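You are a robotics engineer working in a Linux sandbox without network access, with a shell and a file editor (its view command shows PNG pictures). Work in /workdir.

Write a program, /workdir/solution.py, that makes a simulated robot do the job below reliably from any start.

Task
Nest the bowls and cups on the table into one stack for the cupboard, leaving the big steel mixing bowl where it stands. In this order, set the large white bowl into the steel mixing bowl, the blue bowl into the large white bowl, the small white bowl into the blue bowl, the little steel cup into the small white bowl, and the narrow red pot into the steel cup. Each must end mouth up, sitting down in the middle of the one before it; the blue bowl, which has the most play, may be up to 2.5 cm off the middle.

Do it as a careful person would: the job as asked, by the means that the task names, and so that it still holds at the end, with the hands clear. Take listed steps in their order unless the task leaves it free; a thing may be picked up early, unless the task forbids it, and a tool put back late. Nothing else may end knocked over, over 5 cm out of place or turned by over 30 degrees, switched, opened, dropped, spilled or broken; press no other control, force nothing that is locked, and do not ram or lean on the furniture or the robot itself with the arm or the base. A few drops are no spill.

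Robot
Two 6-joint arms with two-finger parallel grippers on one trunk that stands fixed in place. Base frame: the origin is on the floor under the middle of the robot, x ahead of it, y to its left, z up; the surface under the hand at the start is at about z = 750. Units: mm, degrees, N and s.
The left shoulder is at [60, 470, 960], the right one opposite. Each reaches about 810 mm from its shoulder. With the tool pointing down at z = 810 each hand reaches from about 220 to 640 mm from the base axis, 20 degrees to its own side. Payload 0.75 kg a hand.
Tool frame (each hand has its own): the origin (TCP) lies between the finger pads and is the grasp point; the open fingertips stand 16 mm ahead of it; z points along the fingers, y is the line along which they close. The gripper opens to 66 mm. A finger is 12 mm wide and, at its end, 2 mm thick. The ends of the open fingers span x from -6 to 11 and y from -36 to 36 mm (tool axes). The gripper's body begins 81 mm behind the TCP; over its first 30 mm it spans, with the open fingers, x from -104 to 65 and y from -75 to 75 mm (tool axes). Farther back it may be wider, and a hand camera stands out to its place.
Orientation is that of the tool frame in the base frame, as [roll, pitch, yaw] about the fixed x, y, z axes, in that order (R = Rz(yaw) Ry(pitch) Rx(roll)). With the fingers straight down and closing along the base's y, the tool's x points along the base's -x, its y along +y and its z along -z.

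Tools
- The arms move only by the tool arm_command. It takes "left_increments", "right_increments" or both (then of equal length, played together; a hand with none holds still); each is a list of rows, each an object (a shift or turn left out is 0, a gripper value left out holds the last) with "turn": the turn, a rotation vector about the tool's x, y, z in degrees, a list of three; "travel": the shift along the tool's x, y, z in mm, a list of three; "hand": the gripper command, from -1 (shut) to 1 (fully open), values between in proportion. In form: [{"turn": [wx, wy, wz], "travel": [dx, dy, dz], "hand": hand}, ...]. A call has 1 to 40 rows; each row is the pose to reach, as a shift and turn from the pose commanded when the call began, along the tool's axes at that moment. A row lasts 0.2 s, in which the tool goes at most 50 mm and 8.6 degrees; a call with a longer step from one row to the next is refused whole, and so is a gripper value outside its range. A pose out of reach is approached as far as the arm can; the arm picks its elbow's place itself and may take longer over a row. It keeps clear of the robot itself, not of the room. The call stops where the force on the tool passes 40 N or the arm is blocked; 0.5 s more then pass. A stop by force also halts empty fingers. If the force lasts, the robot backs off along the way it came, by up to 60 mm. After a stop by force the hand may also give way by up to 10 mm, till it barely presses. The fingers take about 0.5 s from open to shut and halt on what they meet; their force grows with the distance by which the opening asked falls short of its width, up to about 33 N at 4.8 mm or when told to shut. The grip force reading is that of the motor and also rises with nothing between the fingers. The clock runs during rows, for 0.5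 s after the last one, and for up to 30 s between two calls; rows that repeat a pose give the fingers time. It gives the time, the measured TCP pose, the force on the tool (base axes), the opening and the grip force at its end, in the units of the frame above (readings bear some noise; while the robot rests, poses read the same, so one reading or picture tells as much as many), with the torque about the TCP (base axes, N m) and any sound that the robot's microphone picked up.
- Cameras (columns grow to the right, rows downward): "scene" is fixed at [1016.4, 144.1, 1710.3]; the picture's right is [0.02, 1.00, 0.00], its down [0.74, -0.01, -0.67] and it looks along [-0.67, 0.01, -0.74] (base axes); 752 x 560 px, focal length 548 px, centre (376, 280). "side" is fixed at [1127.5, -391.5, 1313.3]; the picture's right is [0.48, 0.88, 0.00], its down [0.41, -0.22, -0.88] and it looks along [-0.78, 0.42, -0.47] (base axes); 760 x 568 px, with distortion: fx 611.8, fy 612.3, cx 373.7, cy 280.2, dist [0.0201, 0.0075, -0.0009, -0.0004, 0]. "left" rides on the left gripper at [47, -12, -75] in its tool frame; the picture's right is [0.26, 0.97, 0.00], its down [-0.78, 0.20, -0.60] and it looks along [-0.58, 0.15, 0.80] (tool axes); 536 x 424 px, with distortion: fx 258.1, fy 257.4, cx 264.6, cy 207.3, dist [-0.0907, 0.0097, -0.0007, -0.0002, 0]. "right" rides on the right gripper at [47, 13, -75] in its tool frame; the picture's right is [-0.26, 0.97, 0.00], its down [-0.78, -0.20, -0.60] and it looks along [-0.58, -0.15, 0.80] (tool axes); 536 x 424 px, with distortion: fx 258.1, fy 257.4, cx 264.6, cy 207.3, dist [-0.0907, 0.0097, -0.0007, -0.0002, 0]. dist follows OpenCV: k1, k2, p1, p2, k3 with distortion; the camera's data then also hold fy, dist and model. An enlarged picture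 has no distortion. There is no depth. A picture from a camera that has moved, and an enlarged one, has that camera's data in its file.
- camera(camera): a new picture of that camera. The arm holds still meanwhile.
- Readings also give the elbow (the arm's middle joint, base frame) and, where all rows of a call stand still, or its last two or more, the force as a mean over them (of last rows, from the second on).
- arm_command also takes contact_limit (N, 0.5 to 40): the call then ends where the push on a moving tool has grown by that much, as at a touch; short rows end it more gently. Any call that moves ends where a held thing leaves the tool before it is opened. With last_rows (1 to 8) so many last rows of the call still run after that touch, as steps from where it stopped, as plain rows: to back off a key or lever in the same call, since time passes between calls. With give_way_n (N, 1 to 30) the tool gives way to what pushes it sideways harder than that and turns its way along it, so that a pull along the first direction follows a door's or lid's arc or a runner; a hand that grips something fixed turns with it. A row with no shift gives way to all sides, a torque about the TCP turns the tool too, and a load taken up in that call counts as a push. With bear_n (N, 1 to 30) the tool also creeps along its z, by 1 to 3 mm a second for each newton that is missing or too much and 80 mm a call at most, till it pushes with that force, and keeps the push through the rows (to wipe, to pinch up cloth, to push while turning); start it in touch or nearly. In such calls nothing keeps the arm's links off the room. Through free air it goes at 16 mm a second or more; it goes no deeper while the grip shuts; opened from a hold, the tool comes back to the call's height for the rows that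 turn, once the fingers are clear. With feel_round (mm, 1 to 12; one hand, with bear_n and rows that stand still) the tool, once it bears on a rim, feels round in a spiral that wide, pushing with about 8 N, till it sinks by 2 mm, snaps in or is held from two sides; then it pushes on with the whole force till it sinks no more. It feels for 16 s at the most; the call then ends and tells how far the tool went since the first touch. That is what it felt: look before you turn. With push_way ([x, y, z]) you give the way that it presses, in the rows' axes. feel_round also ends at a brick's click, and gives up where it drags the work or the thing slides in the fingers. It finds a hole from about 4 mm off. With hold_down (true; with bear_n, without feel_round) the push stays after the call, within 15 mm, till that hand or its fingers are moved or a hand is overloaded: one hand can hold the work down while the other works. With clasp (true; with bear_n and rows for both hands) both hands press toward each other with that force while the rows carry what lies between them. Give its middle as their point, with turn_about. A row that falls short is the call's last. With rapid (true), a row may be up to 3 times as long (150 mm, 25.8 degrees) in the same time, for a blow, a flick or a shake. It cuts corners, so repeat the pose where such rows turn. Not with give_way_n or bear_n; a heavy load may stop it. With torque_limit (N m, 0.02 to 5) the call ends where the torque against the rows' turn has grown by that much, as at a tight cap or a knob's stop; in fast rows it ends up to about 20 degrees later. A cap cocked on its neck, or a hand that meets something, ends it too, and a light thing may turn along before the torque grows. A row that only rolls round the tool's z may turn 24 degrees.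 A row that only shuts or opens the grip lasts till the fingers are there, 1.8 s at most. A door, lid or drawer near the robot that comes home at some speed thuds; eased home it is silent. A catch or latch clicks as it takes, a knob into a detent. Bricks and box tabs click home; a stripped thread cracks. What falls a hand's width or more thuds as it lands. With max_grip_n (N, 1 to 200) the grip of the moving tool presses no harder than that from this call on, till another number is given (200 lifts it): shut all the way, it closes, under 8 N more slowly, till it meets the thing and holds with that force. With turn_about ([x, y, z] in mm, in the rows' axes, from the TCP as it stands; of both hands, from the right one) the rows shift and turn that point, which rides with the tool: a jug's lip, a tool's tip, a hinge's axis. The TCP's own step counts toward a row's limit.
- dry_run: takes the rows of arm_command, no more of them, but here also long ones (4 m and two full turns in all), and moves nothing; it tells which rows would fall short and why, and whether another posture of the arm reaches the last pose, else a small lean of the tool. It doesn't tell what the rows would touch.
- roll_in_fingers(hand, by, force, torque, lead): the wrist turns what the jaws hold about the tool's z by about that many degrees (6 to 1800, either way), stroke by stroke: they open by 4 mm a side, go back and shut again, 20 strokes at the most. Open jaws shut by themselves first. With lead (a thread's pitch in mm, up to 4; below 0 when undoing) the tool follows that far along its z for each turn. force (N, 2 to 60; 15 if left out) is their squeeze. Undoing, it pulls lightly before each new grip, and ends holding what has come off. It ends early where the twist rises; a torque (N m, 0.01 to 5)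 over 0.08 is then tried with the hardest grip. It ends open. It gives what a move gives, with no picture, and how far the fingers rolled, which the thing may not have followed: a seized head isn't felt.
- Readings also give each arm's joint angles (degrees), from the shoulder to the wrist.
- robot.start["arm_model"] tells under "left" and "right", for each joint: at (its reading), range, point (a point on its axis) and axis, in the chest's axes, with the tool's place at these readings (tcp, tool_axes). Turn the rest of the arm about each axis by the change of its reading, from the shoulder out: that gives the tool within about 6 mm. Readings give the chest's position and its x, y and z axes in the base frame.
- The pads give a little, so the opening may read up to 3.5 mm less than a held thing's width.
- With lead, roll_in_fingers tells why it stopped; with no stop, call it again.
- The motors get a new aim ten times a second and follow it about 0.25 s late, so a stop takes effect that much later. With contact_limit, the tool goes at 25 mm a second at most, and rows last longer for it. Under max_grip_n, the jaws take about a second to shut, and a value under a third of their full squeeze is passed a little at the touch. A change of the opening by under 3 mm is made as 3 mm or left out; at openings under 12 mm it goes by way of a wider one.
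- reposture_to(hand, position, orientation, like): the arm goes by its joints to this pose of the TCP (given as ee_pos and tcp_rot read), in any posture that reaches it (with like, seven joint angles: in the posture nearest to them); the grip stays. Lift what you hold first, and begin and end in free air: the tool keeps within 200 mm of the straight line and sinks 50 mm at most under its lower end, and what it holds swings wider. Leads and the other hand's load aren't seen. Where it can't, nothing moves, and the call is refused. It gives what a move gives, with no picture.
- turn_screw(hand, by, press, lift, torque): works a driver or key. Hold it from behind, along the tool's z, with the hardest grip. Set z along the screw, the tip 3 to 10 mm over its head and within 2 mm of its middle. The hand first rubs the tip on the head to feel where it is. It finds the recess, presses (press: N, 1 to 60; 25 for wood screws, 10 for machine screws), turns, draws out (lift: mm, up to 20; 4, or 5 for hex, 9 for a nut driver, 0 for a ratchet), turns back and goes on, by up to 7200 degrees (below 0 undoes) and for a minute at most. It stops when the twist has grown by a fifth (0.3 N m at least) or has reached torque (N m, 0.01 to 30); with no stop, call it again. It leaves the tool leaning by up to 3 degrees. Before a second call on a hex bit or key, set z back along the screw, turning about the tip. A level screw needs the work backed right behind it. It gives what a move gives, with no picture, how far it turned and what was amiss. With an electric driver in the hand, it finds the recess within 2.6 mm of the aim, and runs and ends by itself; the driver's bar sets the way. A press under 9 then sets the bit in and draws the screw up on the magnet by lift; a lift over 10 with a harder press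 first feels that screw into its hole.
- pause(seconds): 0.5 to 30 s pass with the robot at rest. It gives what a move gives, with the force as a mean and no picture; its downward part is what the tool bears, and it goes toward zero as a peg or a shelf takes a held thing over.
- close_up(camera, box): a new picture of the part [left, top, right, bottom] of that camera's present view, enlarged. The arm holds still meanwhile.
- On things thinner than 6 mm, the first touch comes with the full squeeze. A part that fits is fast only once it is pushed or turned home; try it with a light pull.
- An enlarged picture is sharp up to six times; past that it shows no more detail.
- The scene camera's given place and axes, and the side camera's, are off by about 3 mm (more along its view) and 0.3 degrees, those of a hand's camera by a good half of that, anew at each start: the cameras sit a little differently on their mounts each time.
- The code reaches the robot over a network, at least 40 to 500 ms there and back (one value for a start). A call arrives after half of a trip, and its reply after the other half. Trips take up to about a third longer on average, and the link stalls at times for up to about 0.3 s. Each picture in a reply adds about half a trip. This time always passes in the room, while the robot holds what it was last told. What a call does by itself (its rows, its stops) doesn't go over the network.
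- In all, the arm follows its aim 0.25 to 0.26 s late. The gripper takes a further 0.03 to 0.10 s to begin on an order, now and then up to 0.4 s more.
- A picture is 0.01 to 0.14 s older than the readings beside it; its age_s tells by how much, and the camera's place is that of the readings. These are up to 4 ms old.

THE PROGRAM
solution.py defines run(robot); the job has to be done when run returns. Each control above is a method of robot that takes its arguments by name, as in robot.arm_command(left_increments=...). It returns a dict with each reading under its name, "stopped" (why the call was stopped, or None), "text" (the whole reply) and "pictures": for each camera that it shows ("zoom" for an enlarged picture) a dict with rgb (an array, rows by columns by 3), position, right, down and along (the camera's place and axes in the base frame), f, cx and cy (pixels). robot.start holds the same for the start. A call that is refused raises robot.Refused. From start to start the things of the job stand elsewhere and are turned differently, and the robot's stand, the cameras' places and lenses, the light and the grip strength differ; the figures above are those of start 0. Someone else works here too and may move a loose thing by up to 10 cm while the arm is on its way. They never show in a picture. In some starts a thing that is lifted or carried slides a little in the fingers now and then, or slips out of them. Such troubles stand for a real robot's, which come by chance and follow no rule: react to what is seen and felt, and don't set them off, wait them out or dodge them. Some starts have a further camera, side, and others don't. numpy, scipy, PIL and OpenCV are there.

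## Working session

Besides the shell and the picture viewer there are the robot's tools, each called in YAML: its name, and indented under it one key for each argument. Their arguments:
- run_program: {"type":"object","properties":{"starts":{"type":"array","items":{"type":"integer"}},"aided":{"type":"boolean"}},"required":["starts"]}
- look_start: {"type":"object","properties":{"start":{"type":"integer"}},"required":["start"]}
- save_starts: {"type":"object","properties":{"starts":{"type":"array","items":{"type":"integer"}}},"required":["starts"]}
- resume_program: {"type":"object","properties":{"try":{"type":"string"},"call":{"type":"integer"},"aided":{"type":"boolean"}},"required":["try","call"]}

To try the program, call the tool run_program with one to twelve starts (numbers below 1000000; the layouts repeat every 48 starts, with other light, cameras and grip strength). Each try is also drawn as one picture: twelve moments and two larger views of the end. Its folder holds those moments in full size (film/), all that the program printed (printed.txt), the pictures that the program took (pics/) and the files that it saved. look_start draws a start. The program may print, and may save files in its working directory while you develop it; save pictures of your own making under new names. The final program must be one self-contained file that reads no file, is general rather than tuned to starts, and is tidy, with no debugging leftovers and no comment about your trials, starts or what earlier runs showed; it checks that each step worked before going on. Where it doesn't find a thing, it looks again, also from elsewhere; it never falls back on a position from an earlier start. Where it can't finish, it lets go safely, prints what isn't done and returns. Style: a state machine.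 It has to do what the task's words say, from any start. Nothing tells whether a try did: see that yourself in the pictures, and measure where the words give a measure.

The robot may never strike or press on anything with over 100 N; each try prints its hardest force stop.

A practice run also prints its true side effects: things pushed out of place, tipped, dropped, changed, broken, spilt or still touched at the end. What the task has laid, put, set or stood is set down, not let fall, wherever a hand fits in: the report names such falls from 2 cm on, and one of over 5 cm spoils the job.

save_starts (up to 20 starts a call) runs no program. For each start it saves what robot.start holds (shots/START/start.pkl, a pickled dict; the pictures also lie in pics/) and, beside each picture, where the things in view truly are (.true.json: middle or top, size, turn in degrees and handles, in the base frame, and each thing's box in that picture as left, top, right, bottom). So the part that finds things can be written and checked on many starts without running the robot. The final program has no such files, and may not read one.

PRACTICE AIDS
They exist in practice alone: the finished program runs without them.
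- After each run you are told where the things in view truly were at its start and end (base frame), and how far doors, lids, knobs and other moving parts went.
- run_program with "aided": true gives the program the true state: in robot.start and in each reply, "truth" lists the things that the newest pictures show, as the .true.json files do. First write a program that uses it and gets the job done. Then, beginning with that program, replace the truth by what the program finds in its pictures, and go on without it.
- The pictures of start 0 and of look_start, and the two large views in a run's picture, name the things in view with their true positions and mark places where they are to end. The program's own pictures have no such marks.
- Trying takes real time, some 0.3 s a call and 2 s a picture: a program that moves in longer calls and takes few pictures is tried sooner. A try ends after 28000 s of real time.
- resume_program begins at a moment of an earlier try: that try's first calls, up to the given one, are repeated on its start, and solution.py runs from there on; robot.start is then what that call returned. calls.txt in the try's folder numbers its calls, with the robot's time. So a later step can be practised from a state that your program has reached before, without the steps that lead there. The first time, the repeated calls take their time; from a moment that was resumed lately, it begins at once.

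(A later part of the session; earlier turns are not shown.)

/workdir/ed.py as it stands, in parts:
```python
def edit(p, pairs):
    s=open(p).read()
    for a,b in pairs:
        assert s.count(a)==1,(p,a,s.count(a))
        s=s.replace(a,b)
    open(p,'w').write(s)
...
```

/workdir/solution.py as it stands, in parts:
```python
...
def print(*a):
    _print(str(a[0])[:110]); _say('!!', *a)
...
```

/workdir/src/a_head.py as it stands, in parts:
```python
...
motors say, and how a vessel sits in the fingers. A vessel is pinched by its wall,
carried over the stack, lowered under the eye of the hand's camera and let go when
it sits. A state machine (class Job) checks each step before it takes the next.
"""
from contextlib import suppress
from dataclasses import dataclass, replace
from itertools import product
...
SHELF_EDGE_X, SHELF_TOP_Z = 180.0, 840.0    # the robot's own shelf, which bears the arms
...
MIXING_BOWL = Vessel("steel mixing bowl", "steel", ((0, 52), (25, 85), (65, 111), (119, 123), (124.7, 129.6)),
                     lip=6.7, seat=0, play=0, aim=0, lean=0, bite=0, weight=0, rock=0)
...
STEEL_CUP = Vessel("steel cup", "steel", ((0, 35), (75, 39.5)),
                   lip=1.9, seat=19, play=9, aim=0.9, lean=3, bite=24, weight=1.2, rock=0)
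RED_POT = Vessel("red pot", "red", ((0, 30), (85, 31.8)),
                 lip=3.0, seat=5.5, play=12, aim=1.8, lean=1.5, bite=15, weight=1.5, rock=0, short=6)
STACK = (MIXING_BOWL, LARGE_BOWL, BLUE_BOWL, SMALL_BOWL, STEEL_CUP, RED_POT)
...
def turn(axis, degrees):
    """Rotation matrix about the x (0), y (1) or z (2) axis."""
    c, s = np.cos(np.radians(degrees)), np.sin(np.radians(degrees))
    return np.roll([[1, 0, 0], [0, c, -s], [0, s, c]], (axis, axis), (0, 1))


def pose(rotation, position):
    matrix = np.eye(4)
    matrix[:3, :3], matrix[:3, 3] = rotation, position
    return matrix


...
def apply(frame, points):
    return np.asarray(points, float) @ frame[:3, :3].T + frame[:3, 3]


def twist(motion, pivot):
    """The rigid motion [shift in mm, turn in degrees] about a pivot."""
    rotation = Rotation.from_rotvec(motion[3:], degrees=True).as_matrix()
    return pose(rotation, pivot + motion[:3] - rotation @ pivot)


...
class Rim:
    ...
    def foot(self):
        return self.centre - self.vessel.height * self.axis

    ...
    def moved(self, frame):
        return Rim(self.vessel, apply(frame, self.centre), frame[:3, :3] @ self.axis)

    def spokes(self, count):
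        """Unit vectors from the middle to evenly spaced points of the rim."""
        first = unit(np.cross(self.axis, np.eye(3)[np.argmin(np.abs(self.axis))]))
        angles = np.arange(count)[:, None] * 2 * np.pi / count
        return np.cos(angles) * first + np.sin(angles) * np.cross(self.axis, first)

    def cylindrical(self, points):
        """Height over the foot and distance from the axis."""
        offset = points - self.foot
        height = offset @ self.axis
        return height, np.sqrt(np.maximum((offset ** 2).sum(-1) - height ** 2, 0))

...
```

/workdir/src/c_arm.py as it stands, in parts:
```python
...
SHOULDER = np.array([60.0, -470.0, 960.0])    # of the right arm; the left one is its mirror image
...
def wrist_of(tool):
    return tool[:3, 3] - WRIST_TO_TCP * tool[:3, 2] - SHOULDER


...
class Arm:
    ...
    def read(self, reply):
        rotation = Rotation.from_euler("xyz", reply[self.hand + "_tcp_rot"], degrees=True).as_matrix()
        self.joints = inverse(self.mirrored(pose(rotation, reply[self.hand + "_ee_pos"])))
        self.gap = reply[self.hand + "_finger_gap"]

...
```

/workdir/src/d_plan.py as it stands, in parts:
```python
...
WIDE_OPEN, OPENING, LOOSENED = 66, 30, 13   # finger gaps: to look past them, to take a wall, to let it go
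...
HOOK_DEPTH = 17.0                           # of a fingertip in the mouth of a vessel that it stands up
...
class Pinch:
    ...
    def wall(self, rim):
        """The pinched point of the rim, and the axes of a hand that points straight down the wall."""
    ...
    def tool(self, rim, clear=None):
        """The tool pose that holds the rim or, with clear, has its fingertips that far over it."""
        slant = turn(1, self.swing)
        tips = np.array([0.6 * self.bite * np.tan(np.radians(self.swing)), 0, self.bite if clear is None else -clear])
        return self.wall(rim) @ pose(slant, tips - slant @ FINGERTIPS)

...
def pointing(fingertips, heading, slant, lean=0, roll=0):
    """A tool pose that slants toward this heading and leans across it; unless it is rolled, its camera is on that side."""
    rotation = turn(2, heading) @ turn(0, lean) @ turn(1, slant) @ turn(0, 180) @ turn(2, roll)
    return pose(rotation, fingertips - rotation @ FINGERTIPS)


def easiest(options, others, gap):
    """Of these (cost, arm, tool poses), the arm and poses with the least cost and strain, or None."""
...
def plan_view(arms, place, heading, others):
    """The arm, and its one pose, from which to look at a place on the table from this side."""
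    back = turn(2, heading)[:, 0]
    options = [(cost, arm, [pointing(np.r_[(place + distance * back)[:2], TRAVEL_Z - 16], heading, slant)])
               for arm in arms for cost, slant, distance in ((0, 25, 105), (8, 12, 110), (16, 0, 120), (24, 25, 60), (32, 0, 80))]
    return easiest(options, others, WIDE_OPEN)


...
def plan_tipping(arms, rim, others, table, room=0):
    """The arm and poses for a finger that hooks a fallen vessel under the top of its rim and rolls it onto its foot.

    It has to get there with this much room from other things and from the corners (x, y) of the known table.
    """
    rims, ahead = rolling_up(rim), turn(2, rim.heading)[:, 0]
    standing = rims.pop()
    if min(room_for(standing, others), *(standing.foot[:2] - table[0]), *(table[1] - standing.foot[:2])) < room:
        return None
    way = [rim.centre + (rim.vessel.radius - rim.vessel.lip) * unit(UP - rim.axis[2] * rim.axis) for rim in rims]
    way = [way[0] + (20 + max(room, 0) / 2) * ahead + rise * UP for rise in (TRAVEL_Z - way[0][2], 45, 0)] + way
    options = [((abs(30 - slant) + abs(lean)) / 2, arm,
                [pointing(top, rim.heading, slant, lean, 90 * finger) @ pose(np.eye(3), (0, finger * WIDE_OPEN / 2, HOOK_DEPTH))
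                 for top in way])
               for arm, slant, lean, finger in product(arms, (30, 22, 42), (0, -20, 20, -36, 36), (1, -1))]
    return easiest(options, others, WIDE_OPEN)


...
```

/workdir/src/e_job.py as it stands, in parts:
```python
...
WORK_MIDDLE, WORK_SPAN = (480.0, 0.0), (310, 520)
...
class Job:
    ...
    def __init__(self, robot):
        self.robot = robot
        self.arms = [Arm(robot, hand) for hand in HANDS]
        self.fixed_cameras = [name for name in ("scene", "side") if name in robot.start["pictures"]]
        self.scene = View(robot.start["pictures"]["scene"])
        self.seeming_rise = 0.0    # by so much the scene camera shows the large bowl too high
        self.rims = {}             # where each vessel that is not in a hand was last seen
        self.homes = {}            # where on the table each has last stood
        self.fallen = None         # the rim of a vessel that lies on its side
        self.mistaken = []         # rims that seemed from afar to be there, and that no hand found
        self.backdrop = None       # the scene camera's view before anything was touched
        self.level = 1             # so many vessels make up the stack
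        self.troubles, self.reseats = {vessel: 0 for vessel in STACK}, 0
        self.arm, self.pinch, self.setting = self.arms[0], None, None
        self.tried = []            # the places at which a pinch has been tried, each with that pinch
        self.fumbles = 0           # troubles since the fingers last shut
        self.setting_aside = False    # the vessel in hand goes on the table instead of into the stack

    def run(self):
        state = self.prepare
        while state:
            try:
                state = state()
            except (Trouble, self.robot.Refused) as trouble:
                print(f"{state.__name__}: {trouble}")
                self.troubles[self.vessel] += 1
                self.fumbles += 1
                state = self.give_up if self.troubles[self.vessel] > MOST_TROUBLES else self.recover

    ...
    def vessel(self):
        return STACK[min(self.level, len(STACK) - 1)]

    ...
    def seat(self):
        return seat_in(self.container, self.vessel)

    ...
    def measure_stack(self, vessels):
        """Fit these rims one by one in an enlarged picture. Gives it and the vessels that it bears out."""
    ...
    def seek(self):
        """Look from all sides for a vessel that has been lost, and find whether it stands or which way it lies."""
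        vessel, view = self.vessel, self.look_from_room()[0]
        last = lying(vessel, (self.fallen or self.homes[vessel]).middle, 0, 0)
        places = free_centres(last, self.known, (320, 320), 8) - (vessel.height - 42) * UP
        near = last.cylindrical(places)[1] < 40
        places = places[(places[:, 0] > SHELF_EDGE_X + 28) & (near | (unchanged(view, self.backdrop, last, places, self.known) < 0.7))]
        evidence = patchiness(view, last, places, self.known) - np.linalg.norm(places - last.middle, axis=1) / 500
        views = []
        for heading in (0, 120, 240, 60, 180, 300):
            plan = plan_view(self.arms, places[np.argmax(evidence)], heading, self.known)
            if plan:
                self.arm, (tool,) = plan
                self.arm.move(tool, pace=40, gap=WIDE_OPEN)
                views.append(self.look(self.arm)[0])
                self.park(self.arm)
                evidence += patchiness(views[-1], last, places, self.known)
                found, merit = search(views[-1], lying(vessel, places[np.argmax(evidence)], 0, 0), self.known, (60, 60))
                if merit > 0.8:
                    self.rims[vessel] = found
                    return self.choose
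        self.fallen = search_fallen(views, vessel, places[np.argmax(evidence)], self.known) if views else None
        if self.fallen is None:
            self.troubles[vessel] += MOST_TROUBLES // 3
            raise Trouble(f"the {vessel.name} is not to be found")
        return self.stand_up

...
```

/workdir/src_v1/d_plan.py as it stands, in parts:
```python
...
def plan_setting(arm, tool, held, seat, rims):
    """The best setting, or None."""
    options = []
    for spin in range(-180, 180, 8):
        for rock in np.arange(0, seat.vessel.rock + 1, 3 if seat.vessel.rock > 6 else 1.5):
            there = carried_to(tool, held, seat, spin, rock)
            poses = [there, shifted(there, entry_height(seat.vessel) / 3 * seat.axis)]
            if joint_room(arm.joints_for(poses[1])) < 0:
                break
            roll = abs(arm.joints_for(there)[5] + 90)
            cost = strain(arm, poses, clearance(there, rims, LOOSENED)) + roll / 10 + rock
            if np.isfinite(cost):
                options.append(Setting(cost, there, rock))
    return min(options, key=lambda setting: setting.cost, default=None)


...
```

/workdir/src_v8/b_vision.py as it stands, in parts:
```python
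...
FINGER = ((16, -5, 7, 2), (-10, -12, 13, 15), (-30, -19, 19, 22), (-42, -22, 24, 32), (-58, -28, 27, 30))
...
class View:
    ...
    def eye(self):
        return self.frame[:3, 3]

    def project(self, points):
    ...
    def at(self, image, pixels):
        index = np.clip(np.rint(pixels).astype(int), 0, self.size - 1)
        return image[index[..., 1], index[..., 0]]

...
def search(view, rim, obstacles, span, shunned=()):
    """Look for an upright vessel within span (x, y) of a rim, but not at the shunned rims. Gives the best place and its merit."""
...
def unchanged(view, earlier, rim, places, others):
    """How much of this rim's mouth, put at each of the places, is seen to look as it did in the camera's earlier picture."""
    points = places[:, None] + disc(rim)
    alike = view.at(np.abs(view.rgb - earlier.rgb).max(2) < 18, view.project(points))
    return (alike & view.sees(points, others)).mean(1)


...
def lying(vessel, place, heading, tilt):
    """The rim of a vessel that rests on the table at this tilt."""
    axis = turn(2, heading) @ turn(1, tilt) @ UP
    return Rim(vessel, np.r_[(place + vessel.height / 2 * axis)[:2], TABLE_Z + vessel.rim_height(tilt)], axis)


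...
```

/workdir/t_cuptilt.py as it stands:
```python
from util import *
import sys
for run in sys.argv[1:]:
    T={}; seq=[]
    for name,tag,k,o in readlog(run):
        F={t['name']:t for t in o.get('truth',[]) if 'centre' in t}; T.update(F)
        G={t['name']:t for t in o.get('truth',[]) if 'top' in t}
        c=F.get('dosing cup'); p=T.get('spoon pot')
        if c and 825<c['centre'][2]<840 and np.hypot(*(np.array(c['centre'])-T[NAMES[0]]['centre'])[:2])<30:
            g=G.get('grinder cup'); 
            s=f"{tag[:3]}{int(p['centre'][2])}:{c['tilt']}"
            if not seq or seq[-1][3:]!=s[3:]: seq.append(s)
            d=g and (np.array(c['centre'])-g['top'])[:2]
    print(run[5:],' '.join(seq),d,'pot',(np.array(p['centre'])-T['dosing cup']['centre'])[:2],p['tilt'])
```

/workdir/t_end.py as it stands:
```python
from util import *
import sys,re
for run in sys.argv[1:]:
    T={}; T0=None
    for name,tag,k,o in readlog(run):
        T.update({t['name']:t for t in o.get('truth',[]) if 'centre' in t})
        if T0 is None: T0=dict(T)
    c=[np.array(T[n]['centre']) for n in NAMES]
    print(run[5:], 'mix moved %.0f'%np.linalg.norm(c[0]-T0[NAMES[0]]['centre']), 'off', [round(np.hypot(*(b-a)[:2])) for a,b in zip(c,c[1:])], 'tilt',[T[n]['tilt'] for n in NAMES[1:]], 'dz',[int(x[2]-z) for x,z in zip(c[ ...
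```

```bash
cd /workdir && python3 t_cuptilt.py runs/038_*; python3 t_end.py runs/038_*; for s in 26 41 37 74 8 14; do echo "#### $s"; awk '/== release red pot/{p=1} /== inspect red/{p=0} p' runs/038_start$s/dbg.txt | head -4 | tail -3| cut -c1-150; grep STACK runs/038_start$s/dbg.txt | tail -3 | head -2; done; grep -B3 -A3 TEXT runs/038_start74/dbg.txt | cut -c1-250
```

```text
038_start14 low793:0 low793:1 low793:0 low793:1 rel793:2 gri794:2 lif945:2 car946:2 low937:2 low847:3 low854:3 low849:4 low854:4 rel844:4 rel843:5 [-1. -3.] pot [1. 1.] 2
038_start26 low793:5 gri794:5 lif946:5 car970:5 car945:5 low934:5 low852:5 low853:5 rel845:5 rel843:5 [-1. -3.] pot [1. 1.] 2
038_start37 low793:0 low793:1 low793:0 low793:1 low793:0 rel793:1 rel793:2 gri794:2 lif944:2 car1001:2 car942:2 low931:2 low854:5 low849:5 low848:5 low845:5 low855:6 low849:6 low854:6 rel846:6 rel843:6 [-1. -3.] pot [1. 1.] 2
038_start41 low793:2 low793:0 low793:1 gri794:1 lif945:1 car1016:1 car952:1 low937:1 low852:2 low854:2 rel847:4 rel843:4 [-2. -2.] pot [2. 0.] 2
038_start74 low793:1 rel793:2 rel793:1 gri794:1 lif947:1 car971:1 car946:1 low931:1 low854:5 rel844:4 rel843:4 None pot [1. 1.] 1
038_start8 low793:0 rel793:1 rel793:2 rel793:1 lif947:1 car993:1 car949:1 low932:1 low847:1 low852:1 rel846:3 rel843:3 [-1. -1.] pot [2. 1.] 2
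038_start14 mix moved 0 off [3, 10, 2, 1, 1] tilt [0, 0, 0, 5, 2] dz [0, 0, 0, 0, 0]
038_start26 mix moved 0 off [3, 4, 4, 1, 1] tilt [0, 0, 0, 5, 2] dz [0, 0, 0, 0, 0]
038_start37 mix moved 0 off [1, 8, 2, 1, 1] tilt [0, 0, 0, 6, 2] dz [0, 0, 0, 0, 0]
038_start41 mix moved 0 off [1, 2, 2, 1, 2] tilt [0, 0, 0, 4, 2] dz [0, 0, 0, 0, 0]
038_start74 mix moved 0 off [3, 9, 3, 0, 1] tilt [0, 0, 0, 4, 1] dz [0, 0, 0, 0, 0]
038_start8 mix moved 0 off [4, 2, 3, 1, 2] tilt [0, 0, 0, 3, 2] dz [0, 0, 0, 0, 0]
#### 26
 168 go r [593. -28. 886.] [45. 60. 32. -22. 60. -155.] miss [0.6 0.2 -0.4 0.4 0.1 0. ] F 22
 169 look r corr [0.2 -0.1 0.7 -0.1 -0.2 0.3] 0:0.1/0.83 1:0.3/1.00 2:0.5/0.93 3:0.4/0.99 4:0.2/1.00 5:0.4/1.00 0.2s
 held [5. -26. -1.2] [30.1 2.5] gap 4.7 mid [589.3 -1.4 847.1] ax [-0.8 -0.6] err [4.3 6.6 2.1] T.tilt 2
 STACK small whi 0.8/0.99 mid [587.9 -1.6 810.5] ax [0.3 0. ] err [3.9 6.4 0.5] T.tilt 0 [584.0, -8.0, 810.0]
 STACK steel cup 0.7/0.64 mid [588.7 -1.1 832.4] ax [-3.4 -3.8] err [4.7 7.9 0.4] T.tilt 5 [-2. -5.] [584.0, -9.0, 832.0]
#### 41
 144 go r [411. -27. 889.] [59. 47. 53. -23. 79. -90.] miss [0.6 -0.1 1.9 0.3 -0. -0.1] F 16
 145 look r corr [-0. -0.2 -0.3 -0. -0.1 -0.3] 0:0.1/1.00 1:0.3/1.00 2:0.4/0.89 3:0.4/1.00 4:0.2/0.74 5:0.5/1.00 0.2s
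 held [5.8 -29.2 0.5] [21.9 -0.9] gap 5.4 mid [429.4 -4.2 848.5] ax [-0.2 -0. ] err [-2.6 -1.2 1.5] T.tilt 2
 STACK small whi 1.0/1.00 mid [428.6 -3.6 810.5] ax [0.4 0. ] err [-2.4 -1.6 0.5] T.tilt 0 [431.0, -2.0, 810.0]
 STACK steel cup 1.0/0.35 mid [428.6 -3.5 832.5] ax [-1.5 -0.6] err [-1.4 -0.5 0.5] T.tilt 4 [-3. -3.] [430.0, -3.0, 832.0]
#### 37
 152 go r [490. 16. 889.] [55. 50. 48. -21. 57. -136.] miss [-0.3 -0.1 1.7 0.1 0. -0. ] F 11
 153 look r corr [0.1 -0. -0. -0.1 0.1 -0.1] 0:0.1/0.90 1:0.3/0.97 2:0.4/0.98 3:0.4/0.20 4:0.3/0.39 5:0.5/1.00 0.3s
 held [7.6 -26.9 2.9] [25.3 -2. ] gap 5.2 mid [490. 44.7 848.2] ax [0.2 0. ] err [5. 1.7 2.2] T.tilt 2
 STACK small whi 0.9/1.00 mid [487.7 45.3 810.5] ax [-0.1 -0.2] err [2.7 3.3 0.5] T.tilt 0 [485.0, 42.0, 810.0]
 STACK steel cup 0.7/0.09 mid [490.5 44.6 832.5] ax [-1.3 1.1] err [6.5 2.6 0.5] T.tilt 6 [-2. -5.] [484.0, 42.0, 832.0]
#### 74
 141 go r [584. -34. 885.] [46. 57. 37. -23. 55. -153.] miss [-0.3 0.6 -0.2 0.1 -0. 0.3] F 6
 142 look r corr [1.4 0.1 -0.5 -0. 0.5 -0.4] 0:0.2/0.87 1:0.4/1.00 2:0.3/0.65 3:0.4/0.97 4:0.2/1.00 5:0.4/1.00 0.4s
 held [5.3 -27. -0.3] [32. -0.7] gap 5.2 mid [581.7 -6.8 845.4] ax [-0.6 0.8] err [-1.3 -1.8 1.4] T.tilt 1
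 STACK small whi 0.9/0.98 mid [578.5 -7.8 810.5] ax [0.4 0.1] err [-3.5 -0.8 0.5] T.tilt 0 [582.0, -7.0, 810.0]
 STACK steel cup 0.7/0.21 mid [579.9 -7.5 832.5] ax [-0.6 -0.2] err [-2.1 -0.5 0.5] T.tilt 4 [-3. 0.] [582.0, -7.0, 832.0]
#### 8
 135 go r [483. 18. 888.] [53. 50. 49. -18. 57. -134.] miss [1.5 -0.7 1.5 0.1 -0.3 0.2] F 3
 136 look r corr [0.2 0. -0.1 -0.1 -0.1 0. ] 0:0.1/0.93 1:0.3/0.97 2:0.4/0.86 3:0.4/0.62 4:0.2/1.00 5:0.5/1.00 0.3s
 held [5.1 -29. 2.2] [30.2 -3.7] gap 6.0 mid [480.7 46.9 848.1] ax [-0.2 0.1] err [-1.3 -4.1 2.1] T.tilt 2
 STACK small whi 0.8/1.00 mid [479.6 48.8 810.5] ax [-0. -0.2] err [-1.4 -1.2 0.5] T.tilt 0 [481.0, 50.0, 810.0]
 STACK steel cup 0.7/0.49 mid [479. 47.5 832.5] ax [-1. -0.6] err [-1. -2.5 0.5] T.tilt 3 [-2. -2.] [480.0, 50.0, 832.0]
#### 14
 148 go r [490. -25. 887.] [50. 49. 48. -12. 65. -142.] miss [0.2 0.3 -0.1 0.1 -0. -0.1] F 5
 149 look r corr [0. 0.5 -0.1 -0.1 -0.1 -0. ] 1:0.3/1.00 2:0.5/0.98 3:0.4/0.49 4:0.3/0.42 5:0.4/1.00 0.3s
 held [5.2 -28.1 -0.4] [19.8 -0.1] gap 3.0 mid [488.8 4. 846.3] ax [-0.5 0.2] err [-1.2 -7. 2.3] T.tilt 1
 STACK small whi 1.0/1.00 mid [486.9 4. 810.5] ax [-0. 0.] err [-2.1 -6. 0.5] T.tilt 0 [489.0, 10.0, 810.0]
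 STACK steel cup 0.8/0.11 mid [487.8 3.4 832.5] ax [-1.6 2.2] err [-0.2 -5.6 0.5] T.tilt 5 [-2. -5.] [488.0, 9.0, 832.0]
 held [-1.2 -64.2 14.5] [26.6 -18.1] gap 5.2 mid [578.3 4.3 810.7] ax [-4.2 17. ] err [-2.7 1.3 -1.3] T.tilt 18 [-5. 17.]
 60 afar 0.6/0.91 mid [576.2 -0.7 809.7] ax [-3.9 18.2] err [-4.8 -3.7 -2.3] T.tilt 18 [-5. 17.]
== release blue bowl call 60 t=103.2
 TEXT 61 arm_command ['stopped in row 5 (right hand): the force on the tool passed its limit at 40 N (the readings are from after the stop); the commanded pose is now the measured one']
 61 go r [586. -53. 855.] [43. 62. 31. -17. 61. -156.] miss [-2.3 -5.2 2.1 -1.6 0.4 -0.3] F 14
 62 look r corr [0. 0. 0. 0. 0. 0.] 1:0.1/0.00 2:0.5/1.00 0.2s
 held [-1.2 -64.2 14.5] [26.6 -18. ] gap 5.2 mid [575. -0.5 808. ] ax [-3.9 17.2] err [-4. -2.5 -1. ] T.tilt 18 [-5. 17.]
```

```bash
cd /workdir && cp -r src src_v9 && awk 'length>120{print FILENAME":"FNR": "length}' src/*.py | wc -l; awk 'length>120{print FILENAME":"FNR":"$0}' src/*.py; python3 -m pyflakes --version 2>&1 | head -1
```

```text
22
src/a_head.py:146:        return np.vstack([self.foot + level * self.axis + radius * self.spokes(24) for level, radius in self.vessel.outline])
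src/a_head.py:164:        """The least distance of the points from this vessel's wall; negative where they have crossed it from the origin."""
src/b_vision.py:86:        over_shelf = points[..., 0] + sight[..., 0] * np.maximum(SHELF_TOP_Z - points[..., 2], 0) / np.maximum(sight[..., 2], 1)
src/b_vision.py:278:    """Look for an upright vessel within span (x, y) of a rim, but not at the shunned rims. Gives the best place and its merit."""
src/b_vision.py:310:    """How much of this rim's mouth, put at each of the places, is seen to look as it did in the camera's earlier picture."""
src/b_vision.py:330:    """Shades, points and normals of the edges of a vessel on its side: its silhouette, and the ends of its bright wall."""
src/b_vision.py:361:    """Over 0 where the picture shows the red pot's bright lip at this rim, under 0 where it shows its plain foot there."""
src/b_vision.py:375:    guesses = [lying(vessel, place, heading, tilt) for heading in range(0, 360, 15) for tilt in np.linspace(20, flat, 5)]
src/c_arm.py:15:OVERLOOKS = np.array([[48, 0, 80, 0, 102, 48], [45, 20, 65, 0, 88, 45], [60, 15, 65, 0, 95, -30], [25, 10, 70, 0, 100, 25]], float)
src/c_arm.py:138:        return np.array([SHOULDER, SHOULDER + elbow, SHOULDER + wrist_of(tool), apply(tool, (0, 0, -70))]) * [1, -self.side, 1]
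src/c_arm.py:317:            self.read(self.robot.reposture_to(hand=self.hand, position=tool[:3, 3].tolist(), orientation=angles.tolist(),
src/d_plan.py:15:FINGER_BACK = np.array([[np.interp(-z, -np.array(FINGER)[:, 0], np.array(FINGER)[:, column]) for column in (edge, 3)] + [z]
src/d_plan.py:154:    drooping = seat.moved(twist(np.r_[0, 0, 0, (-1 if vessel.narrow else 3) * np.cross(outward, seat.axis)], sample[:3, 3]))
src/d_plan.py:190:    """A tool pose that slants toward this heading and leans across it; unless it is rolled, its camera is on that side."""
src/d_plan.py:209:               for arm in arms for cost, slant, distance in ((0, 25, 105), (8, 12, 110), (16, 0, 120), (24, 25, 60), (32, 0, 80))]
src/d_plan.py:240:                [pointing(top, rim.heading, slant, lean, 90 * finger) @ pose(np.eye(3), (0, finger * WIDE_OPEN / 2, HOOK_DEPTH))
src/d_plan.py:268:            plan = easiest([(cost, arm, tools + [step @ tools[-1] for step in way]) for cost, arm, tools in clasps], others, gap)
src/e_job.py:191:                found, merit = search(view, anywhere, self.known, WORK_SPAN, [rim for rim in self.mistaken if rim.vessel is vessel])
src/e_job.py:222:        """Look at the fallen vessel from the first two poses, meet it at the third, and take it along through the rest."""
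src/e_job.py:308:        places = places[(places[:, 0] > SHELF_EDGE_X + 28) & (near | (unchanged(view, self.backdrop, last, places, self.known) < 0.7))]
src/e_job.py:330:        """Roll the fallen vessel back onto its foot. Where it has no room for that, take it as it leans, or drag it clear."""
src/e_job.py:471:        plain = [vessel for vessel in STACK[:self.level] if (vessel, top) != (STEEL_CUP, RED_POT)]    # the pot hides the cup's rim
python3.13: No module named pyflakes
```

```bash
cd /workdir && python3 - <<'EOF'
from ed import edit
edit('src/a_head.py', [
('''carried over the stack, lowered under the eye of the hand's camera and let go when
it sits. A state machine (class Job) checks each step before it takes the next.
''','''carried over the stack, lowered under the eye of the hand's camera and let go when
it sits. One that has been moved or has slipped from the fingers is looked for and,
if it lies on its side, rolled back onto its foot. A state machine (class Job)
checks each step before it takes the next.
'''),
('''        return np.vstack([self.foot + level * self.axis + radius * self.spokes(24) for level, radius in self.vessel.outline])
''','''        spokes = self.spokes(24)
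        return np.vstack([self.foot + level * self.axis + radius * spokes for level, radius in self.vessel.outline])
'''),
('''"""The least distance of the points from this vessel's wall; negative where they have crossed it from the origin."""''',
 '''"""The least distance of the points from the wall; negative where they have crossed it from the origin."""'''),
])
edit('src/b_vision.py', [
('''        over_shelf = points[..., 0] + sight[..., 0] * np.maximum(SHELF_TOP_Z - points[..., 2], 0) / np.maximum(sight[..., 2], 1)
        seen = (self.at(self.clear, self.project(points)) > 0) & (over_shelf > SHELF_EDGE_X)
''','''        to_shelf = np.maximum(SHELF_TOP_Z - points[..., 2], 0) / np.maximum(sight[..., 2], 1)
        past_shelf = points[..., 0] + to_shelf * sight[..., 0] > SHELF_EDGE_X
        seen = (self.at(self.clear, self.project(points)) > 0) & past_shelf
'''),
('''"""Look for an upright vessel within span (x, y) of a rim, but not at the shunned rims. Gives the best place and its merit."""''',
 '''"""The likeliest place of an upright vessel within span (x, y) of a rim, save the shunned ones, and its merit."""'''),
('''"""How much of this rim's mouth, put at each of the places, is seen to look as it did in the camera's earlier picture."""''',
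 '''"""How much of this rim's mouth, put at each of the places, looks as it did in the camera's earlier picture."""'''),
('''"""Shades, points and normals of the edges of a vessel on its side: its silhouette, and the ends of its bright wall."""''',
 '''"""Shades, points and normals of a lying vessel's edges: its silhouette, and the ends of its bright wall."""'''),
('''"""Over 0 where the picture shows the red pot's bright lip at this rim, under 0 where it shows its plain foot there."""''',
 '''"""Over 0 where the picture shows the red pot's bright lip at this rim, under 0 where it shows its plain foot."""'''),
('''    guesses = [lying(vessel, place, heading, tilt) for heading in range(0, 360, 15) for tilt in np.linspace(20, flat, 5)]
''','''    guesses = [lying(vessel, place, heading, tilt)
               for heading in range(0, 360, 15) for tilt in np.linspace(20, flat, 5)]
'''),
])
edit('src/c_arm.py', [
('''OVERLOOKS = np.array([[48, 0, 80, 0, 102, 48], [45, 20, 65, 0, 88, 45], [60, 15, 65, 0, 95, -30], [25, 10, 70, 0, 100, 25]], float)
''','''OVERLOOKS = np.array([[48, 0, 80, 0, 102, 48], [45, 20, 65, 0, 88, 45],
                      [60, 15, 65, 0, 95, -30], [25, 10, 70, 0, 100, 25]], float)
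'''),
('''        return np.array([SHOULDER, SHOULDER + elbow, SHOULDER + wrist_of(tool), apply(tool, (0, 0, -70))]) * [1, -self.side, 1]
''','''        points = [SHOULDER, SHOULDER + elbow, SHOULDER + wrist_of(tool), apply(tool, (0, 0, -70))]
        return np.array(points) * [1, -self.side, 1]
'''),
('''            self.read(self.robot.reposture_to(hand=self.hand, position=tool[:3, 3].tolist(), orientation=angles.tolist(),
                                              like=np.insert(goal, 2, 0).tolist()))
''','''            self.read(self.robot.reposture_to(hand=self.hand, position=tool[:3, 3].tolist(),
                                              orientation=angles.tolist(), like=np.insert(goal, 2, 0).tolist()))
'''),
])
edit('src/d_plan.py', [
('''FINGER_BACK = np.array([[np.interp(-z, -np.array(FINGER)[:, 0], np.array(FINGER)[:, column]) for column in (edge, 3)] + [z]
                        for z in range(-58, 3, 4) for edge in (1, 2)])
''','''SECTIONS = np.array(FINGER[::-1]).T
FINGER_BACK = np.array([(np.interp(z, SECTIONS[0], edge), np.interp(z, SECTIONS[0], SECTIONS[3]), z)
                        for z in range(-58, 3, 4) for edge in SECTIONS[1:3]])
'''),
('''    drooping = seat.moved(twist(np.r_[0, 0, 0, (-1 if vessel.narrow else 3) * np.cross(outward, seat.axis)], sample[:3, 3]))
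''','''    droop = (-1 if vessel.narrow else 3) * np.cross(outward, seat.axis)
    drooping = seat.moved(twist(np.r_[0, 0, 0, droop], sample[:3, 3]))
'''),
('''"""A tool pose that slants toward this heading and leans across it; unless it is rolled, its camera is on that side."""''',
 '''"""A tool pose that slants toward this heading and leans across it; unrolled, its camera is on that side."""'''),
('''    back = turn(2, heading)[:, 0]
''','''    back, stances = turn(2, heading)[:, 0], ((0, 25, 105), (8, 12, 110), (16, 0, 120), (24, 25, 60), (32, 0, 80))
'''),
('''               for arm in arms for cost, slant, distance in ((0, 25, 105), (8, 12, 110), (16, 0, 120), (24, 25, 60), (32, 0, 80))]
''','''               for arm in arms for cost, slant, distance in stances]
'''),
('''    options = [((abs(30 - slant) + abs(lean)) / 2, arm,
                [pointing(top, rim.heading, slant, lean, 90 * finger) @ pose(np.eye(3), (0, finger * WIDE_OPEN / 2, HOOK_DEPTH))
                 for top in way])
               for arm, slant, lean, finger in product(arms, (30, 22, 42), (0, -20, 20, -36, 36), (1, -1))]
''','''    options = []
    for arm, slant, lean, finger in product(arms, (30, 22, 42), (0, -20, 20, -36, 36), (1, -1)):
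        hook = pose(np.eye(3), (0, finger * WIDE_OPEN / 2, HOOK_DEPTH))
        tools = [pointing(top, rim.heading, slant, lean, 90 * finger) @ hook for top in way]
        options.append(((abs(30 - slant) + abs(lean)) / 2, arm, tools))
'''),
('''            plan = easiest([(cost, arm, tools + [step @ tools[-1] for step in way]) for cost, arm, tools in clasps], others, gap)
            if plan:
''','''            options = [(cost, arm, tools + [step @ tools[-1] for step in way]) for cost, arm, tools in clasps]
            if plan := easiest(options, others, gap):
'''),
])
edit('src/e_job.py', [
('''                found, merit = search(view, anywhere, self.known, WORK_SPAN, [rim for rim in self.mistaken if rim.vessel is vessel])
''','''                shunned = [rim for rim in self.mistaken if rim.vessel is vessel]
                found, merit = search(view, anywhere, self.known, WORK_SPAN, shunned)
'''),
('''"""Look at the fallen vessel from the first two poses, meet it at the third, and take it along through the rest."""''',
 '''"""Look at the fallen vessel from the first two poses, meet it at the third, and take it through the rest."""'''),
('''        near = last.cylindrical(places)[1] < 40
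        places = places[(places[:, 0] > SHELF_EDGE_X + 28) & (near | (unchanged(view, self.backdrop, last, places, self.known) < 0.7))]
''','''        likely = (last.cylindrical(places)[1] < 40) | (unchanged(view, self.backdrop, last, places, self.known) < 0.7)
        places = places[likely & (places[:, 0] > SHELF_EDGE_X + 28)]
'''),
('''"""Roll the fallen vessel back onto its foot. Where it has no room for that, take it as it leans, or drag it clear."""''',
 '''"""Roll the fallen vessel back onto its foot. With no room for that, take it as it leans, or drag it clear."""'''),
('''        plain = [vessel for vessel in STACK[:self.level] if (vessel, top) != (STEEL_CUP, RED_POT)]    # the pot hides the cup's rim
        if top not in self.measure_stack(plain)[1] and top is not MIXING_BOWL:
''','''        hidden = STEEL_CUP if top is RED_POT else None
        seen = self.measure_stack([vessel for vessel in STACK[:self.level] if vessel is not hidden])[1]
        if top not in seen and top is not MIXING_BOWL:
'''),
])
EOF
awk 'length>120{print FILENAME":"FNR":"$0}' src/*.py
./build.sh final; python3 - <<'EOF'
import ast,re,glob,types,sys,numpy as np
s=open('solution.py').read()
t=ast.parse(s)
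names=set()
for n in ast.walk(t):
    if isinstance(n,(ast.FunctionDef,ast.ClassDef)): names.add(n.name)
    if isinstance(n,ast.Name) and isinstance(n.ctx,ast.Store): names.add(n.id)
    if isinstance(n,ast.Attribute) and isinstance(n.ctx,ast.Store): names.add(n.attr)
    if isinstance(n,ast.alias): names.add(n.asname or n.name)
print('used once:',[n for n in names if len(re.findall(r'\b'+n+r'\b',s))<2])
for f in ast.walk(t):
    if isinstance(f,ast.FunctionDef):
        st={n.id for n in ast.walk(f) if isinstance(n,ast.Name) and isinstance(n.ctx,ast.Store)}|{a.arg for a in f.args.args}
        ld={n.id for n in ast.walk(f) if isinstance(n,ast.Name) and isinstance(n.ctx,ast.Load)}
        if st-ld-{'_','self'}: print(f.name,st-ld)
def mod(d):
    m=types.ModuleType(d); sys.modules[d]=m
    exec(compile(''.join(open(f).read() for f in sorted(glob.glob(d+'/*.py'))),'sol','exec'),m.__dict__); return m
print(np.abs(mod('src').FINGER_BACK-mod('src_v9').FINGER_BACK).max())
EOF
grep -n -i "open(\|pickle\|truth\|debug\|trial\|start [0-9]" solution.py
```

```text
1697 solution.py
used once: []
0.0
396:        trials, reach = estimate[None], 6
399:            trials = best_guesses(view, edges, flows, 4 if reach > 15 else 2)
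405:            miss = offset - ((trials - estimate) @ jacobian.T)[..., None]
410:            push = weighted @ ((pull * miss).sum(2) / (total + 1e-9))[..., None] - trials[..., None]
412:            trials = trials + np.linalg.solve(normal, push)[..., 0]
413:        best = np.argmax(np.log1p(pull.max(2) / 0.25) @ worth - (trials ** 2).sum(1))
414:        estimate, stiffness = trials[best], normal[best]
```

```bash
cd /workdir && python3 - <<'EOF'
from ed import edit
edit('src/e_job.py', [
('''        self.robot = robot
''','''        self.robot = robot
        self.mishaps = (Trouble, robot.Refused, ValueError, LookupError)    # the last two: a search without result
'''),
('''            except (Trouble, self.robot.Refused) as trouble:
                print(f"{state.__name__}: {trouble}")
''','''            except self.mishaps as trouble:
                print(f"{state.__name__}: {trouble}")
'''),
('''            except (Trouble, self.robot.Refused) as trouble:
                print(f"{step.__name__}: {trouble}")
''','''            except self.mishaps as trouble:
                print(f"{step.__name__}: {trouble}")
''')])
s=open('src/b_vision.py').read().replace('trials','tracks'); open('src/b_vision.py','w').write(s.replace('tracks','guesses') if False else s)
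EOF
sed -i 's/\btracks\b/guesses/g' src/b_vision.py && awk 'length>120' src/*.py; ./build.sh final; cp solution.py final_v1.py
```

```text
1698 solution.py
```

run_program:
  starts: [101,152,203,254,305,356,407,458,509,560]

```text
start 101: the program ran to its end; ended at 271 s after 145 calls; force stops 0; side effects: none; picture: runs/039_start101/film.png
truly, at the start (base frame, mm): serving bowl middle [570.0, 260.0, 808.0], turned -90.0 degrees; mixing bowl top [530.0, 0.0, 754.0], turned -90.0 degrees; fruit bowl middle [550.0, -250.0, 786.0], turned -90.0 degrees; serving bowl top [570.0, 260.0, 761.0], turned -90.0 degrees; cereal bowl middle [306.0, 229.0, 785.0], turned -91.0 degrees; fruit bowl top [550.0, -250.0, 761.0], turned -90.0 degrees; dosing cup middle [288.0, 9.0, 788.0], turned 21.0 degrees; bowl top [306.0, 229.0, 761.0], turned -91.0 degrees; spoon pot middle [280.0, -336.0, 793.0], turned -21.0 degrees; grinder cup top [288.0, 9.0, 754.0], turned 21.0 degrees; steel mixing bowl middle [530.0, 0.0, 812.0], turned -90.0 degrees
truly, at the end (base frame, mm): serving bowl middle [530.0, -1.0, 812.0], turned -108.0 degrees; fruit bowl middle [537.0, -3.0, 801.0], turned -82.0 degrees; cereal bowl middle [537.0, 0.0, 810.0], turned 118.0 degrees; dosing cup middle [537.0, 0.0, 832.0], turned 54.0 degrees; bowl top [537.0, 0.0, 787.0], turned 118.0 degrees; spoon pot middle [539.0, -2.0, 844.0], turned 146.0 degrees; grinder cup top [537.0, -1.0, 798.0], turned 54.0 degrees
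Done: all five are nested in the steel mixing bowl

start 152: the program ran to its end; ended at 317 s after 155 calls; force stops 0; side effects: none; picture: runs/039_start152/film.png
truly, at the start (base frame, mm): serving bowl middle [520.0, 310.0, 808.0], turned -90.0 degrees; mixing bowl top [480.0, 50.0, 754.0], turned -90.0 degrees; fruit bowl middle [500.0, -200.0, 786.0], turned -90.0 degrees; serving bowl top [520.0, 310.0, 761.0], turned -90.0 degrees; cereal bowl middle [264.0, 273.0, 785.0], turned 175.0 degrees; fruit bowl top [500.0, -200.0, 761.0], turned -90.0 degrees; dosing cup middle [262.0, 78.0, 788.0], turned -50.0 degrees; bowl top [264.0, 273.0, 761.0], turned 175.0 degrees; spoon pot middle [236.0, -234.0, 793.0], turned -17.0 degrees; grinder cup top [262.0, 78.0, 754.0], turned -50.0 degrees; steel mixing bowl middle [480.0, 50.0, 812.0], turned -90.0 degrees
truly, at the end (base frame, mm): serving bowl middle [477.0, 46.0, 812.0], turned -102.0 degrees; mixing bowl top [480.0, 50.0, 754.0], turned -90.0 degrees; fruit bowl middle [481.0, 42.0, 801.0], turned -72.0 degrees; serving bowl top [477.0, 46.0, 765.0], turned -102.0 degrees; cereal bowl middle [482.0, 43.0, 810.0], turned 52.0 degrees; fruit bowl top [481.0, 42.0, 776.0], turned -72.0 degrees; dosing cup middle [482.0, 42.0, 832.0], turned 0.0 degrees; bowl top [482.0, 43.0, 787.0], turned 52.0 degrees; spoon pot middle [484.0, 43.0, 843.0], turned 143.0 degrees; grinder cup top [482.0, 45.0, 798.0], turned 0.0 degrees
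approach: the red pot is not where it was
Done: all five are nested in the steel mixing bowl

start 203: the program ran to its end; ended at 316 s after 150 calls; force stops 0; side effects: none; picture: runs/039_start203/film.png
truly, at the start (base frame, mm): serving bowl middle [520.0, 260.0, 808.0], turned -90.0 degrees; mixing bowl top [480.0, 0.0, 754.0], turned -90.0 degrees; fruit bowl middle [500.0, -250.0, 786.0], turned -90.0 degrees; serving bowl top [520.0, 260.0, 761.0], turned -90.0 degrees; cereal bowl middle [253.0, 252.0, 785.0], turned -87.0 degrees; fruit bowl top [500.0, -250.0, 761.0], turned -90.0 degrees; dosing cup middle [234.0, 10.0, 788.0], turned 78.0 degrees; bowl top [253.0, 252.0, 761.0], turned -87.0 degrees; spoon pot middle [274.0, -206.0, 793.0], turned -64.0 degrees; grinder cup top [234.0, 10.0, 754.0], turned 78.0 degrees; steel mixing bowl middle [480.0, 0.0, 812.0], turned -90.0 degrees
truly, at the end (base frame, mm): serving bowl middle [479.0, -1.0, 812.0], turned -100.0 degrees; fruit bowl middle [477.0, -3.0, 801.0], turned -79.0 degrees; cereal bowl middle [477.0, -1.0, 810.0], turned -67.0 degrees; fruit bowl top [477.0, -3.0, 776.0], turned -79.0 degrees; dosing cup middle [477.0, -1.0, 832.0], turned 11.0 degrees; bowl top [477.0, -1.0, 787.0], turned -67.0 degrees; spoon pot middle [479.0, -1.0, 843.0], turned 44.0 degrees; grinder cup top [479.0, 0.0, 798.0], turned 11.0 degrees
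Done: all five are nested in the steel mixing bowl

start 254: the program ran to its end; ended at 321 s after 165 calls; force stops 0; side effects: none; picture: runs/039_start254/film.png
truly, at the start (base frame, mm): serving bowl middle [520.0, 260.0, 808.0], turned -90.0 degrees; mixing bowl top [480.0, 0.0, 754.0], turned -90.0 degrees; fruit bowl middle [500.0, -250.0, 786.0], turned -90.0 degrees; serving bowl top [520.0, 260.0, 761.0], turned -90.0 degrees; cereal bowl middle [300.0, 210.0, 785.0], turned -90.0 degrees; fruit bowl top [500.0, -250.0, 761.0], turned -90.0 degrees; dosing cup middle [261.0, 55.0, 788.0], turned 79.0 degrees; bowl top [300.0, 210.0, 761.0], turned -90.0 degrees; spoon pot middle [280.0, -256.0, 793.0], turned -14.0 degrees; grinder cup top [261.0, 55.0, 754.0], turned 79.0 degrees; steel mixing bowl middle [480.0, 0.0, 812.0], turned -90.0 degrees
truly, at the end (base frame, mm): serving bowl middle [480.0, -3.0, 812.0], turned -114.0 degrees; mixing bowl top [480.0, 0.0, 754.0], turned -90.0 degrees; fruit bowl middle [483.0, -2.0, 801.0], turned -71.0 degrees; serving bowl top [480.0, -3.0, 765.0], turned -114.0 degrees; cereal bowl middle [484.0, -2.0, 810.0], turned -72.0 degrees; fruit bowl top [483.0, -2.0, 776.0], turned -71.0 degrees; dosing cup middle [484.0, -2.0, 832.0], turned 36.0 degrees; bowl top [484.0, -2.0, 787.0], turned -72.0 degrees; spoon pot middle [485.0, -3.0, 843.0], turned 74.0 degrees; grinder cup top [484.0, -1.0, 798.0], turned 36.0 degrees
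approach: the red pot is not where it was
Done: all five are nested in the steel mixing bowl

start 305: the program ran to its end; ended at 295 s after 151 calls; force stops 0; side effects: none; picture: runs/039_start305/film.png
truly, at the start (base frame, mm): serving bowl middle [520.0, 210.0, 808.0], turned -90.0 degrees; mixing bowl top [480.0, -50.0, 754.0], turned -90.0 degrees; fruit bowl middle [500.0, -300.0, 786.0], turned -90.0 degrees; serving bowl top [520.0, 210.0, 761.0], turned -90.0 degrees; cereal bowl middle [254.0, 166.0, 785.0], turned 89.0 degrees; fruit bowl top [500.0, -300.0, 761.0], turned -90.0 degrees; dosing cup middle [277.0, -5.0, 788.0], turned 177.0 degrees; bowl top [254.0, 166.0, 761.0], turned 89.0 degrees; spoon pot middle [265.0, -237.0, 793.0], turned -33.0 degrees; grinder cup top [277.0, -5.0, 754.0], turned 177.0 degrees; steel mixing bowl middle [480.0, -50.0, 812.0], turned -90.0 degrees
truly, at the end (base frame, mm): serving bowl middle [483.0, -52.0, 812.0], turned -109.0 degrees; fruit bowl middle [484.0, -52.0, 801.0], turned -84.0 degrees; serving bowl top [483.0, -52.0, 765.0], turned -109.0 degrees; cereal bowl middle [487.0, -50.0, 810.0], turned 61.0 degrees; fruit bowl top [484.0, -52.0, 776.0], turned -84.0 degrees; dosing cup middle [487.0, -51.0, 832.0], turned 142.0 degrees; bowl top [487.0, -50.0, 787.0], turned 61.0 degrees; spoon pot middle [488.0, -51.0, 844.0], turned 47.0 degrees; grinder cup top [487.0, -50.0, 798.0], turned 142.0 degrees
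Done: all five are nested in the steel mixing bowl

start 356: the program ran to its end; ended at 372 s after 176 calls; force stops 0; side effects: none; picture: runs/039_start356/film.png
truly, at the start (base frame, mm): serving bowl middle [520.0, 260.0, 808.0], turned -90.0 degrees; mixing bowl top [480.0, 0.0, 754.0], turned -90.0 degrees; fruit bowl middle [500.0, -250.0, 786.0], turned -90.0 degrees; serving bowl top [520.0, 260.0, 761.0], turned -90.0 degrees; cereal bowl middle [260.0, 223.0, 785.0], turned -6.0 degrees; fruit bowl top [500.0, -250.0, 761.0], turned -90.0 degrees; dosing cup middle [265.0, -10.0, 788.0], turned -26.0 degrees; bowl top [260.0, 223.0, 761.0], turned -6.0 degrees; spoon pot middle [237.0, -316.0, 793.0], turned 150.0 degrees; grinder cup top [265.0, -10.0, 754.0], turned -26.0 degrees; steel mixing bowl middle [480.0, 0.0, 812.0], turned -90.0 degrees
truly, at the end (base frame, mm): serving bowl middle [478.0, -2.0, 812.0], turned -111.0 degrees; mixing bowl top [480.0, 0.0, 754.0], turned -90.0 degrees; fruit bowl middle [476.0, -9.0, 801.0], turned -79.0 degrees; serving bowl top [478.0, -2.0, 765.0], turned -111.0 degrees; cereal bowl middle [475.0, -7.0, 810.0], turned 41.0 degrees; fruit bowl top [476.0, -9.0, 776.0], turned -79.0 degrees; dosing cup middle [475.0, -7.0, 832.0], turned -83.0 degrees; bowl top [475.0, -7.0, 787.0], turned 41.0 degrees; spoon pot middle [477.0, -6.0, 843.0], turned -82.0 degrees; grinder cup top [477.0, -5.0, 798.0], turned -83.0 degrees
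lift: stopped in row 8 (right hand): the held thing left the tool; the commanded pose is now the measured one
Done: all five are nested in the steel mixing bowl

start 407: the program ran to its end; ended at 329 s after 148 calls; force stops 0; side effects: none; picture: runs/039_start407/film.png
truly, at the start (base frame, mm): serving bowl middle [520.0, 260.0, 808.0], turned -90.0 degrees; mixing bowl top [480.0, 0.0, 754.0], turned -90.0 degrees; fruit bowl middle [500.0, -250.0, 786.0], turned -90.0 degrees; serving bowl top [520.0, 260.0, 761.0], turned -90.0 degrees; cereal bowl middle [258.0, 118.0, 785.0], turned -87.0 degrees; fruit bowl top [500.0, -250.0, 761.0], turned -90.0 degrees; dosing cup middle [267.0, -183.0, 788.0], turned -39.0 degrees; bowl top [258.0, 118.0, 761.0], turned -87.0 degrees; spoon pot middle [280.0, -316.0, 793.0], turned 168.0 degrees; grinder cup top [267.0, -183.0, 754.0], turned -39.0 degrees; steel mixing bowl middle [480.0, 0.0, 812.0], turned -90.0 degrees
truly, at the end (base frame, mm): serving bowl middle [479.0, -3.0, 812.0], turned -108.0 degrees; fruit bowl middle [472.0, -7.0, 801.0], turned -79.0 degrees; serving bowl top [479.0, -3.0, 765.0], turned -108.0 degrees; cereal bowl middle [473.0, -4.0, 810.0], turned -64.0 degrees; fruit bowl top [472.0, -7.0, 776.0], turned -79.0 degrees; dosing cup middle [473.0, -4.0, 832.0], turned 58.0 degrees; bowl top [473.0, -4.0, 787.0], turned -64.0 degrees; spoon pot middle [475.0, -4.0, 843.0], turned -82.0 degrees; grinder cup top [474.0, -3.0, 798.0], turned 58.0 degrees
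Done: all five are nested in the steel mixing bowl

start 458: the program ran to its end; ended at 294 s after 151 calls; force stops 0; side effects: none; picture: runs/039_start458/film.png
truly, at the start (base frame, mm): serving bowl middle [620.0, 260.0, 808.0], turned -90.0 degrees; mixing bowl top [580.0, 0.0, 754.0], turned -90.0 degrees; fruit bowl middle [600.0, -250.0, 786.0], turned -90.0 degrees; serving bowl top [620.0, 260.0, 761.0], turned -90.0 degrees; cereal bowl middle [400.0, 210.0, 785.0], turned -90.0 degrees; fruit bowl top [600.0, -250.0, 761.0], turned -90.0 degrees; dosing cup middle [398.0, -4.0, 788.0], turned -3.0 degrees; bowl top [400.0, 210.0, 761.0], turned -90.0 degrees; spoon pot middle [331.0, -252.0, 793.0], turned -36.0 degrees; grinder cup top [398.0, -4.0, 754.0], turned -3.0 degrees; steel mixing bowl middle [580.0, 0.0, 812.0], turned -90.0 degrees
truly, at the end (base frame, mm): serving bowl middle [585.0, 2.0, 812.0], turned -111.0 degrees; fruit bowl middle [585.0, -2.0, 801.0], turned -51.0 degrees; cereal bowl middle [585.0, -4.0, 810.0], turned 164.0 degrees; dosing cup middle [585.0, -4.0, 832.0], turned -7.0 degrees; spoon pot middle [587.0, -4.0, 843.0], turned 131.0 degrees; grinder cup top [586.0, -2.0, 798.0], turned -7.0 degrees
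Done: all five are nested in the steel mixing bowl

start 509: the program ran to its end; ended at 290 s after 154 calls; force stops 0; side effects: none; picture: runs/039_start509/film.png
truly, at the start (base frame, mm): serving bowl middle [520.0, 260.0, 808.0], turned -90.0 degrees; mixing bowl top [480.0, 0.0, 754.0], turned -90.0 degrees; fruit bowl middle [500.0, -250.0, 786.0], turned -90.0 degrees; serving bowl top [520.0, 260.0, 761.0], turned -90.0 degrees; cereal bowl middle [267.0, 250.0, 785.0], turned -91.0 degrees; fruit bowl top [500.0, -250.0, 761.0], turned -90.0 degrees; dosing cup middle [250.0, -4.0, 788.0], turned -77.0 degrees; bowl top [267.0, 250.0, 761.0], turned -91.0 degrees; spoon pot middle [244.0, -180.0, 793.0], turned -12.0 degrees; grinder cup top [250.0, -4.0, 754.0], turned -77.0 degrees; steel mixing bowl middle [480.0, 0.0, 812.0], turned -90.0 degrees
truly, at the end (base frame, mm): serving bowl middle [479.0, 0.0, 812.0], turned -108.0 degrees; fruit bowl middle [474.0, -7.0, 801.0], turned -78.0 degrees; serving bowl top [479.0, 0.0, 765.0], turned -108.0 degrees; cereal bowl middle [473.0, -4.0, 810.0], turned -68.0 degrees; fruit bowl top [474.0, -7.0, 776.0], turned -78.0 degrees; dosing cup middle [473.0, -4.0, 832.0], turned -96.0 degrees; bowl top [473.0, -4.0, 787.0], turned -68.0 degrees; spoon pot middle [474.0, -3.0, 843.0], turned -30.0 degrees; grinder cup top [474.0, -3.0, 798.0], turned -96.0 degrees
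Done: all five are nested in the steel mixing bowl

start 560: the program ran to its end; ended at 265 s after 143 calls; force stops 0; side effects: none; picture: runs/039_start560/film.png
truly, at the start (base frame, mm): serving bowl middle [520.0, 310.0, 808.0], turned -90.0 degrees; mixing bowl top [480.0, 50.0, 754.0], turned -90.0 degrees; fruit bowl middle [500.0, -200.0, 786.0], turned -90.0 degrees; serving bowl top [520.0, 310.0, 761.0], turned -90.0 degrees; cereal bowl middle [256.0, 159.0, 785.0], turned -77.0 degrees; fruit bowl top [500.0, -200.0, 761.0], turned -90.0 degrees; dosing cup middle [271.0, -70.0, 788.0], turned 17.0 degrees; bowl top [256.0, 159.0, 761.0], turned -77.0 degrees; spoon pot middle [232.0, -188.0, 793.0], turned -151.0 degrees; grinder cup top [271.0, -70.0, 754.0], turned 17.0 degrees; steel mixing bowl middle [480.0, 50.0, 812.0], turned -90.0 degrees
truly, at the end (base frame, mm): serving bowl middle [481.0, 51.0, 812.0], turned -132.0 degrees; fruit bowl middle [489.0, 52.0, 801.0], turned -67.0 degrees; cereal bowl middle [491.0, 49.0, 810.0], turned -30.0 degrees; dosing cup middle [491.0, 49.0, 832.0], turned 55.0 degrees; spoon pot middle [493.0, 49.0, 844.0], turned -61.0 degrees
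Done: all five are nested in the steel mixing bowl
```

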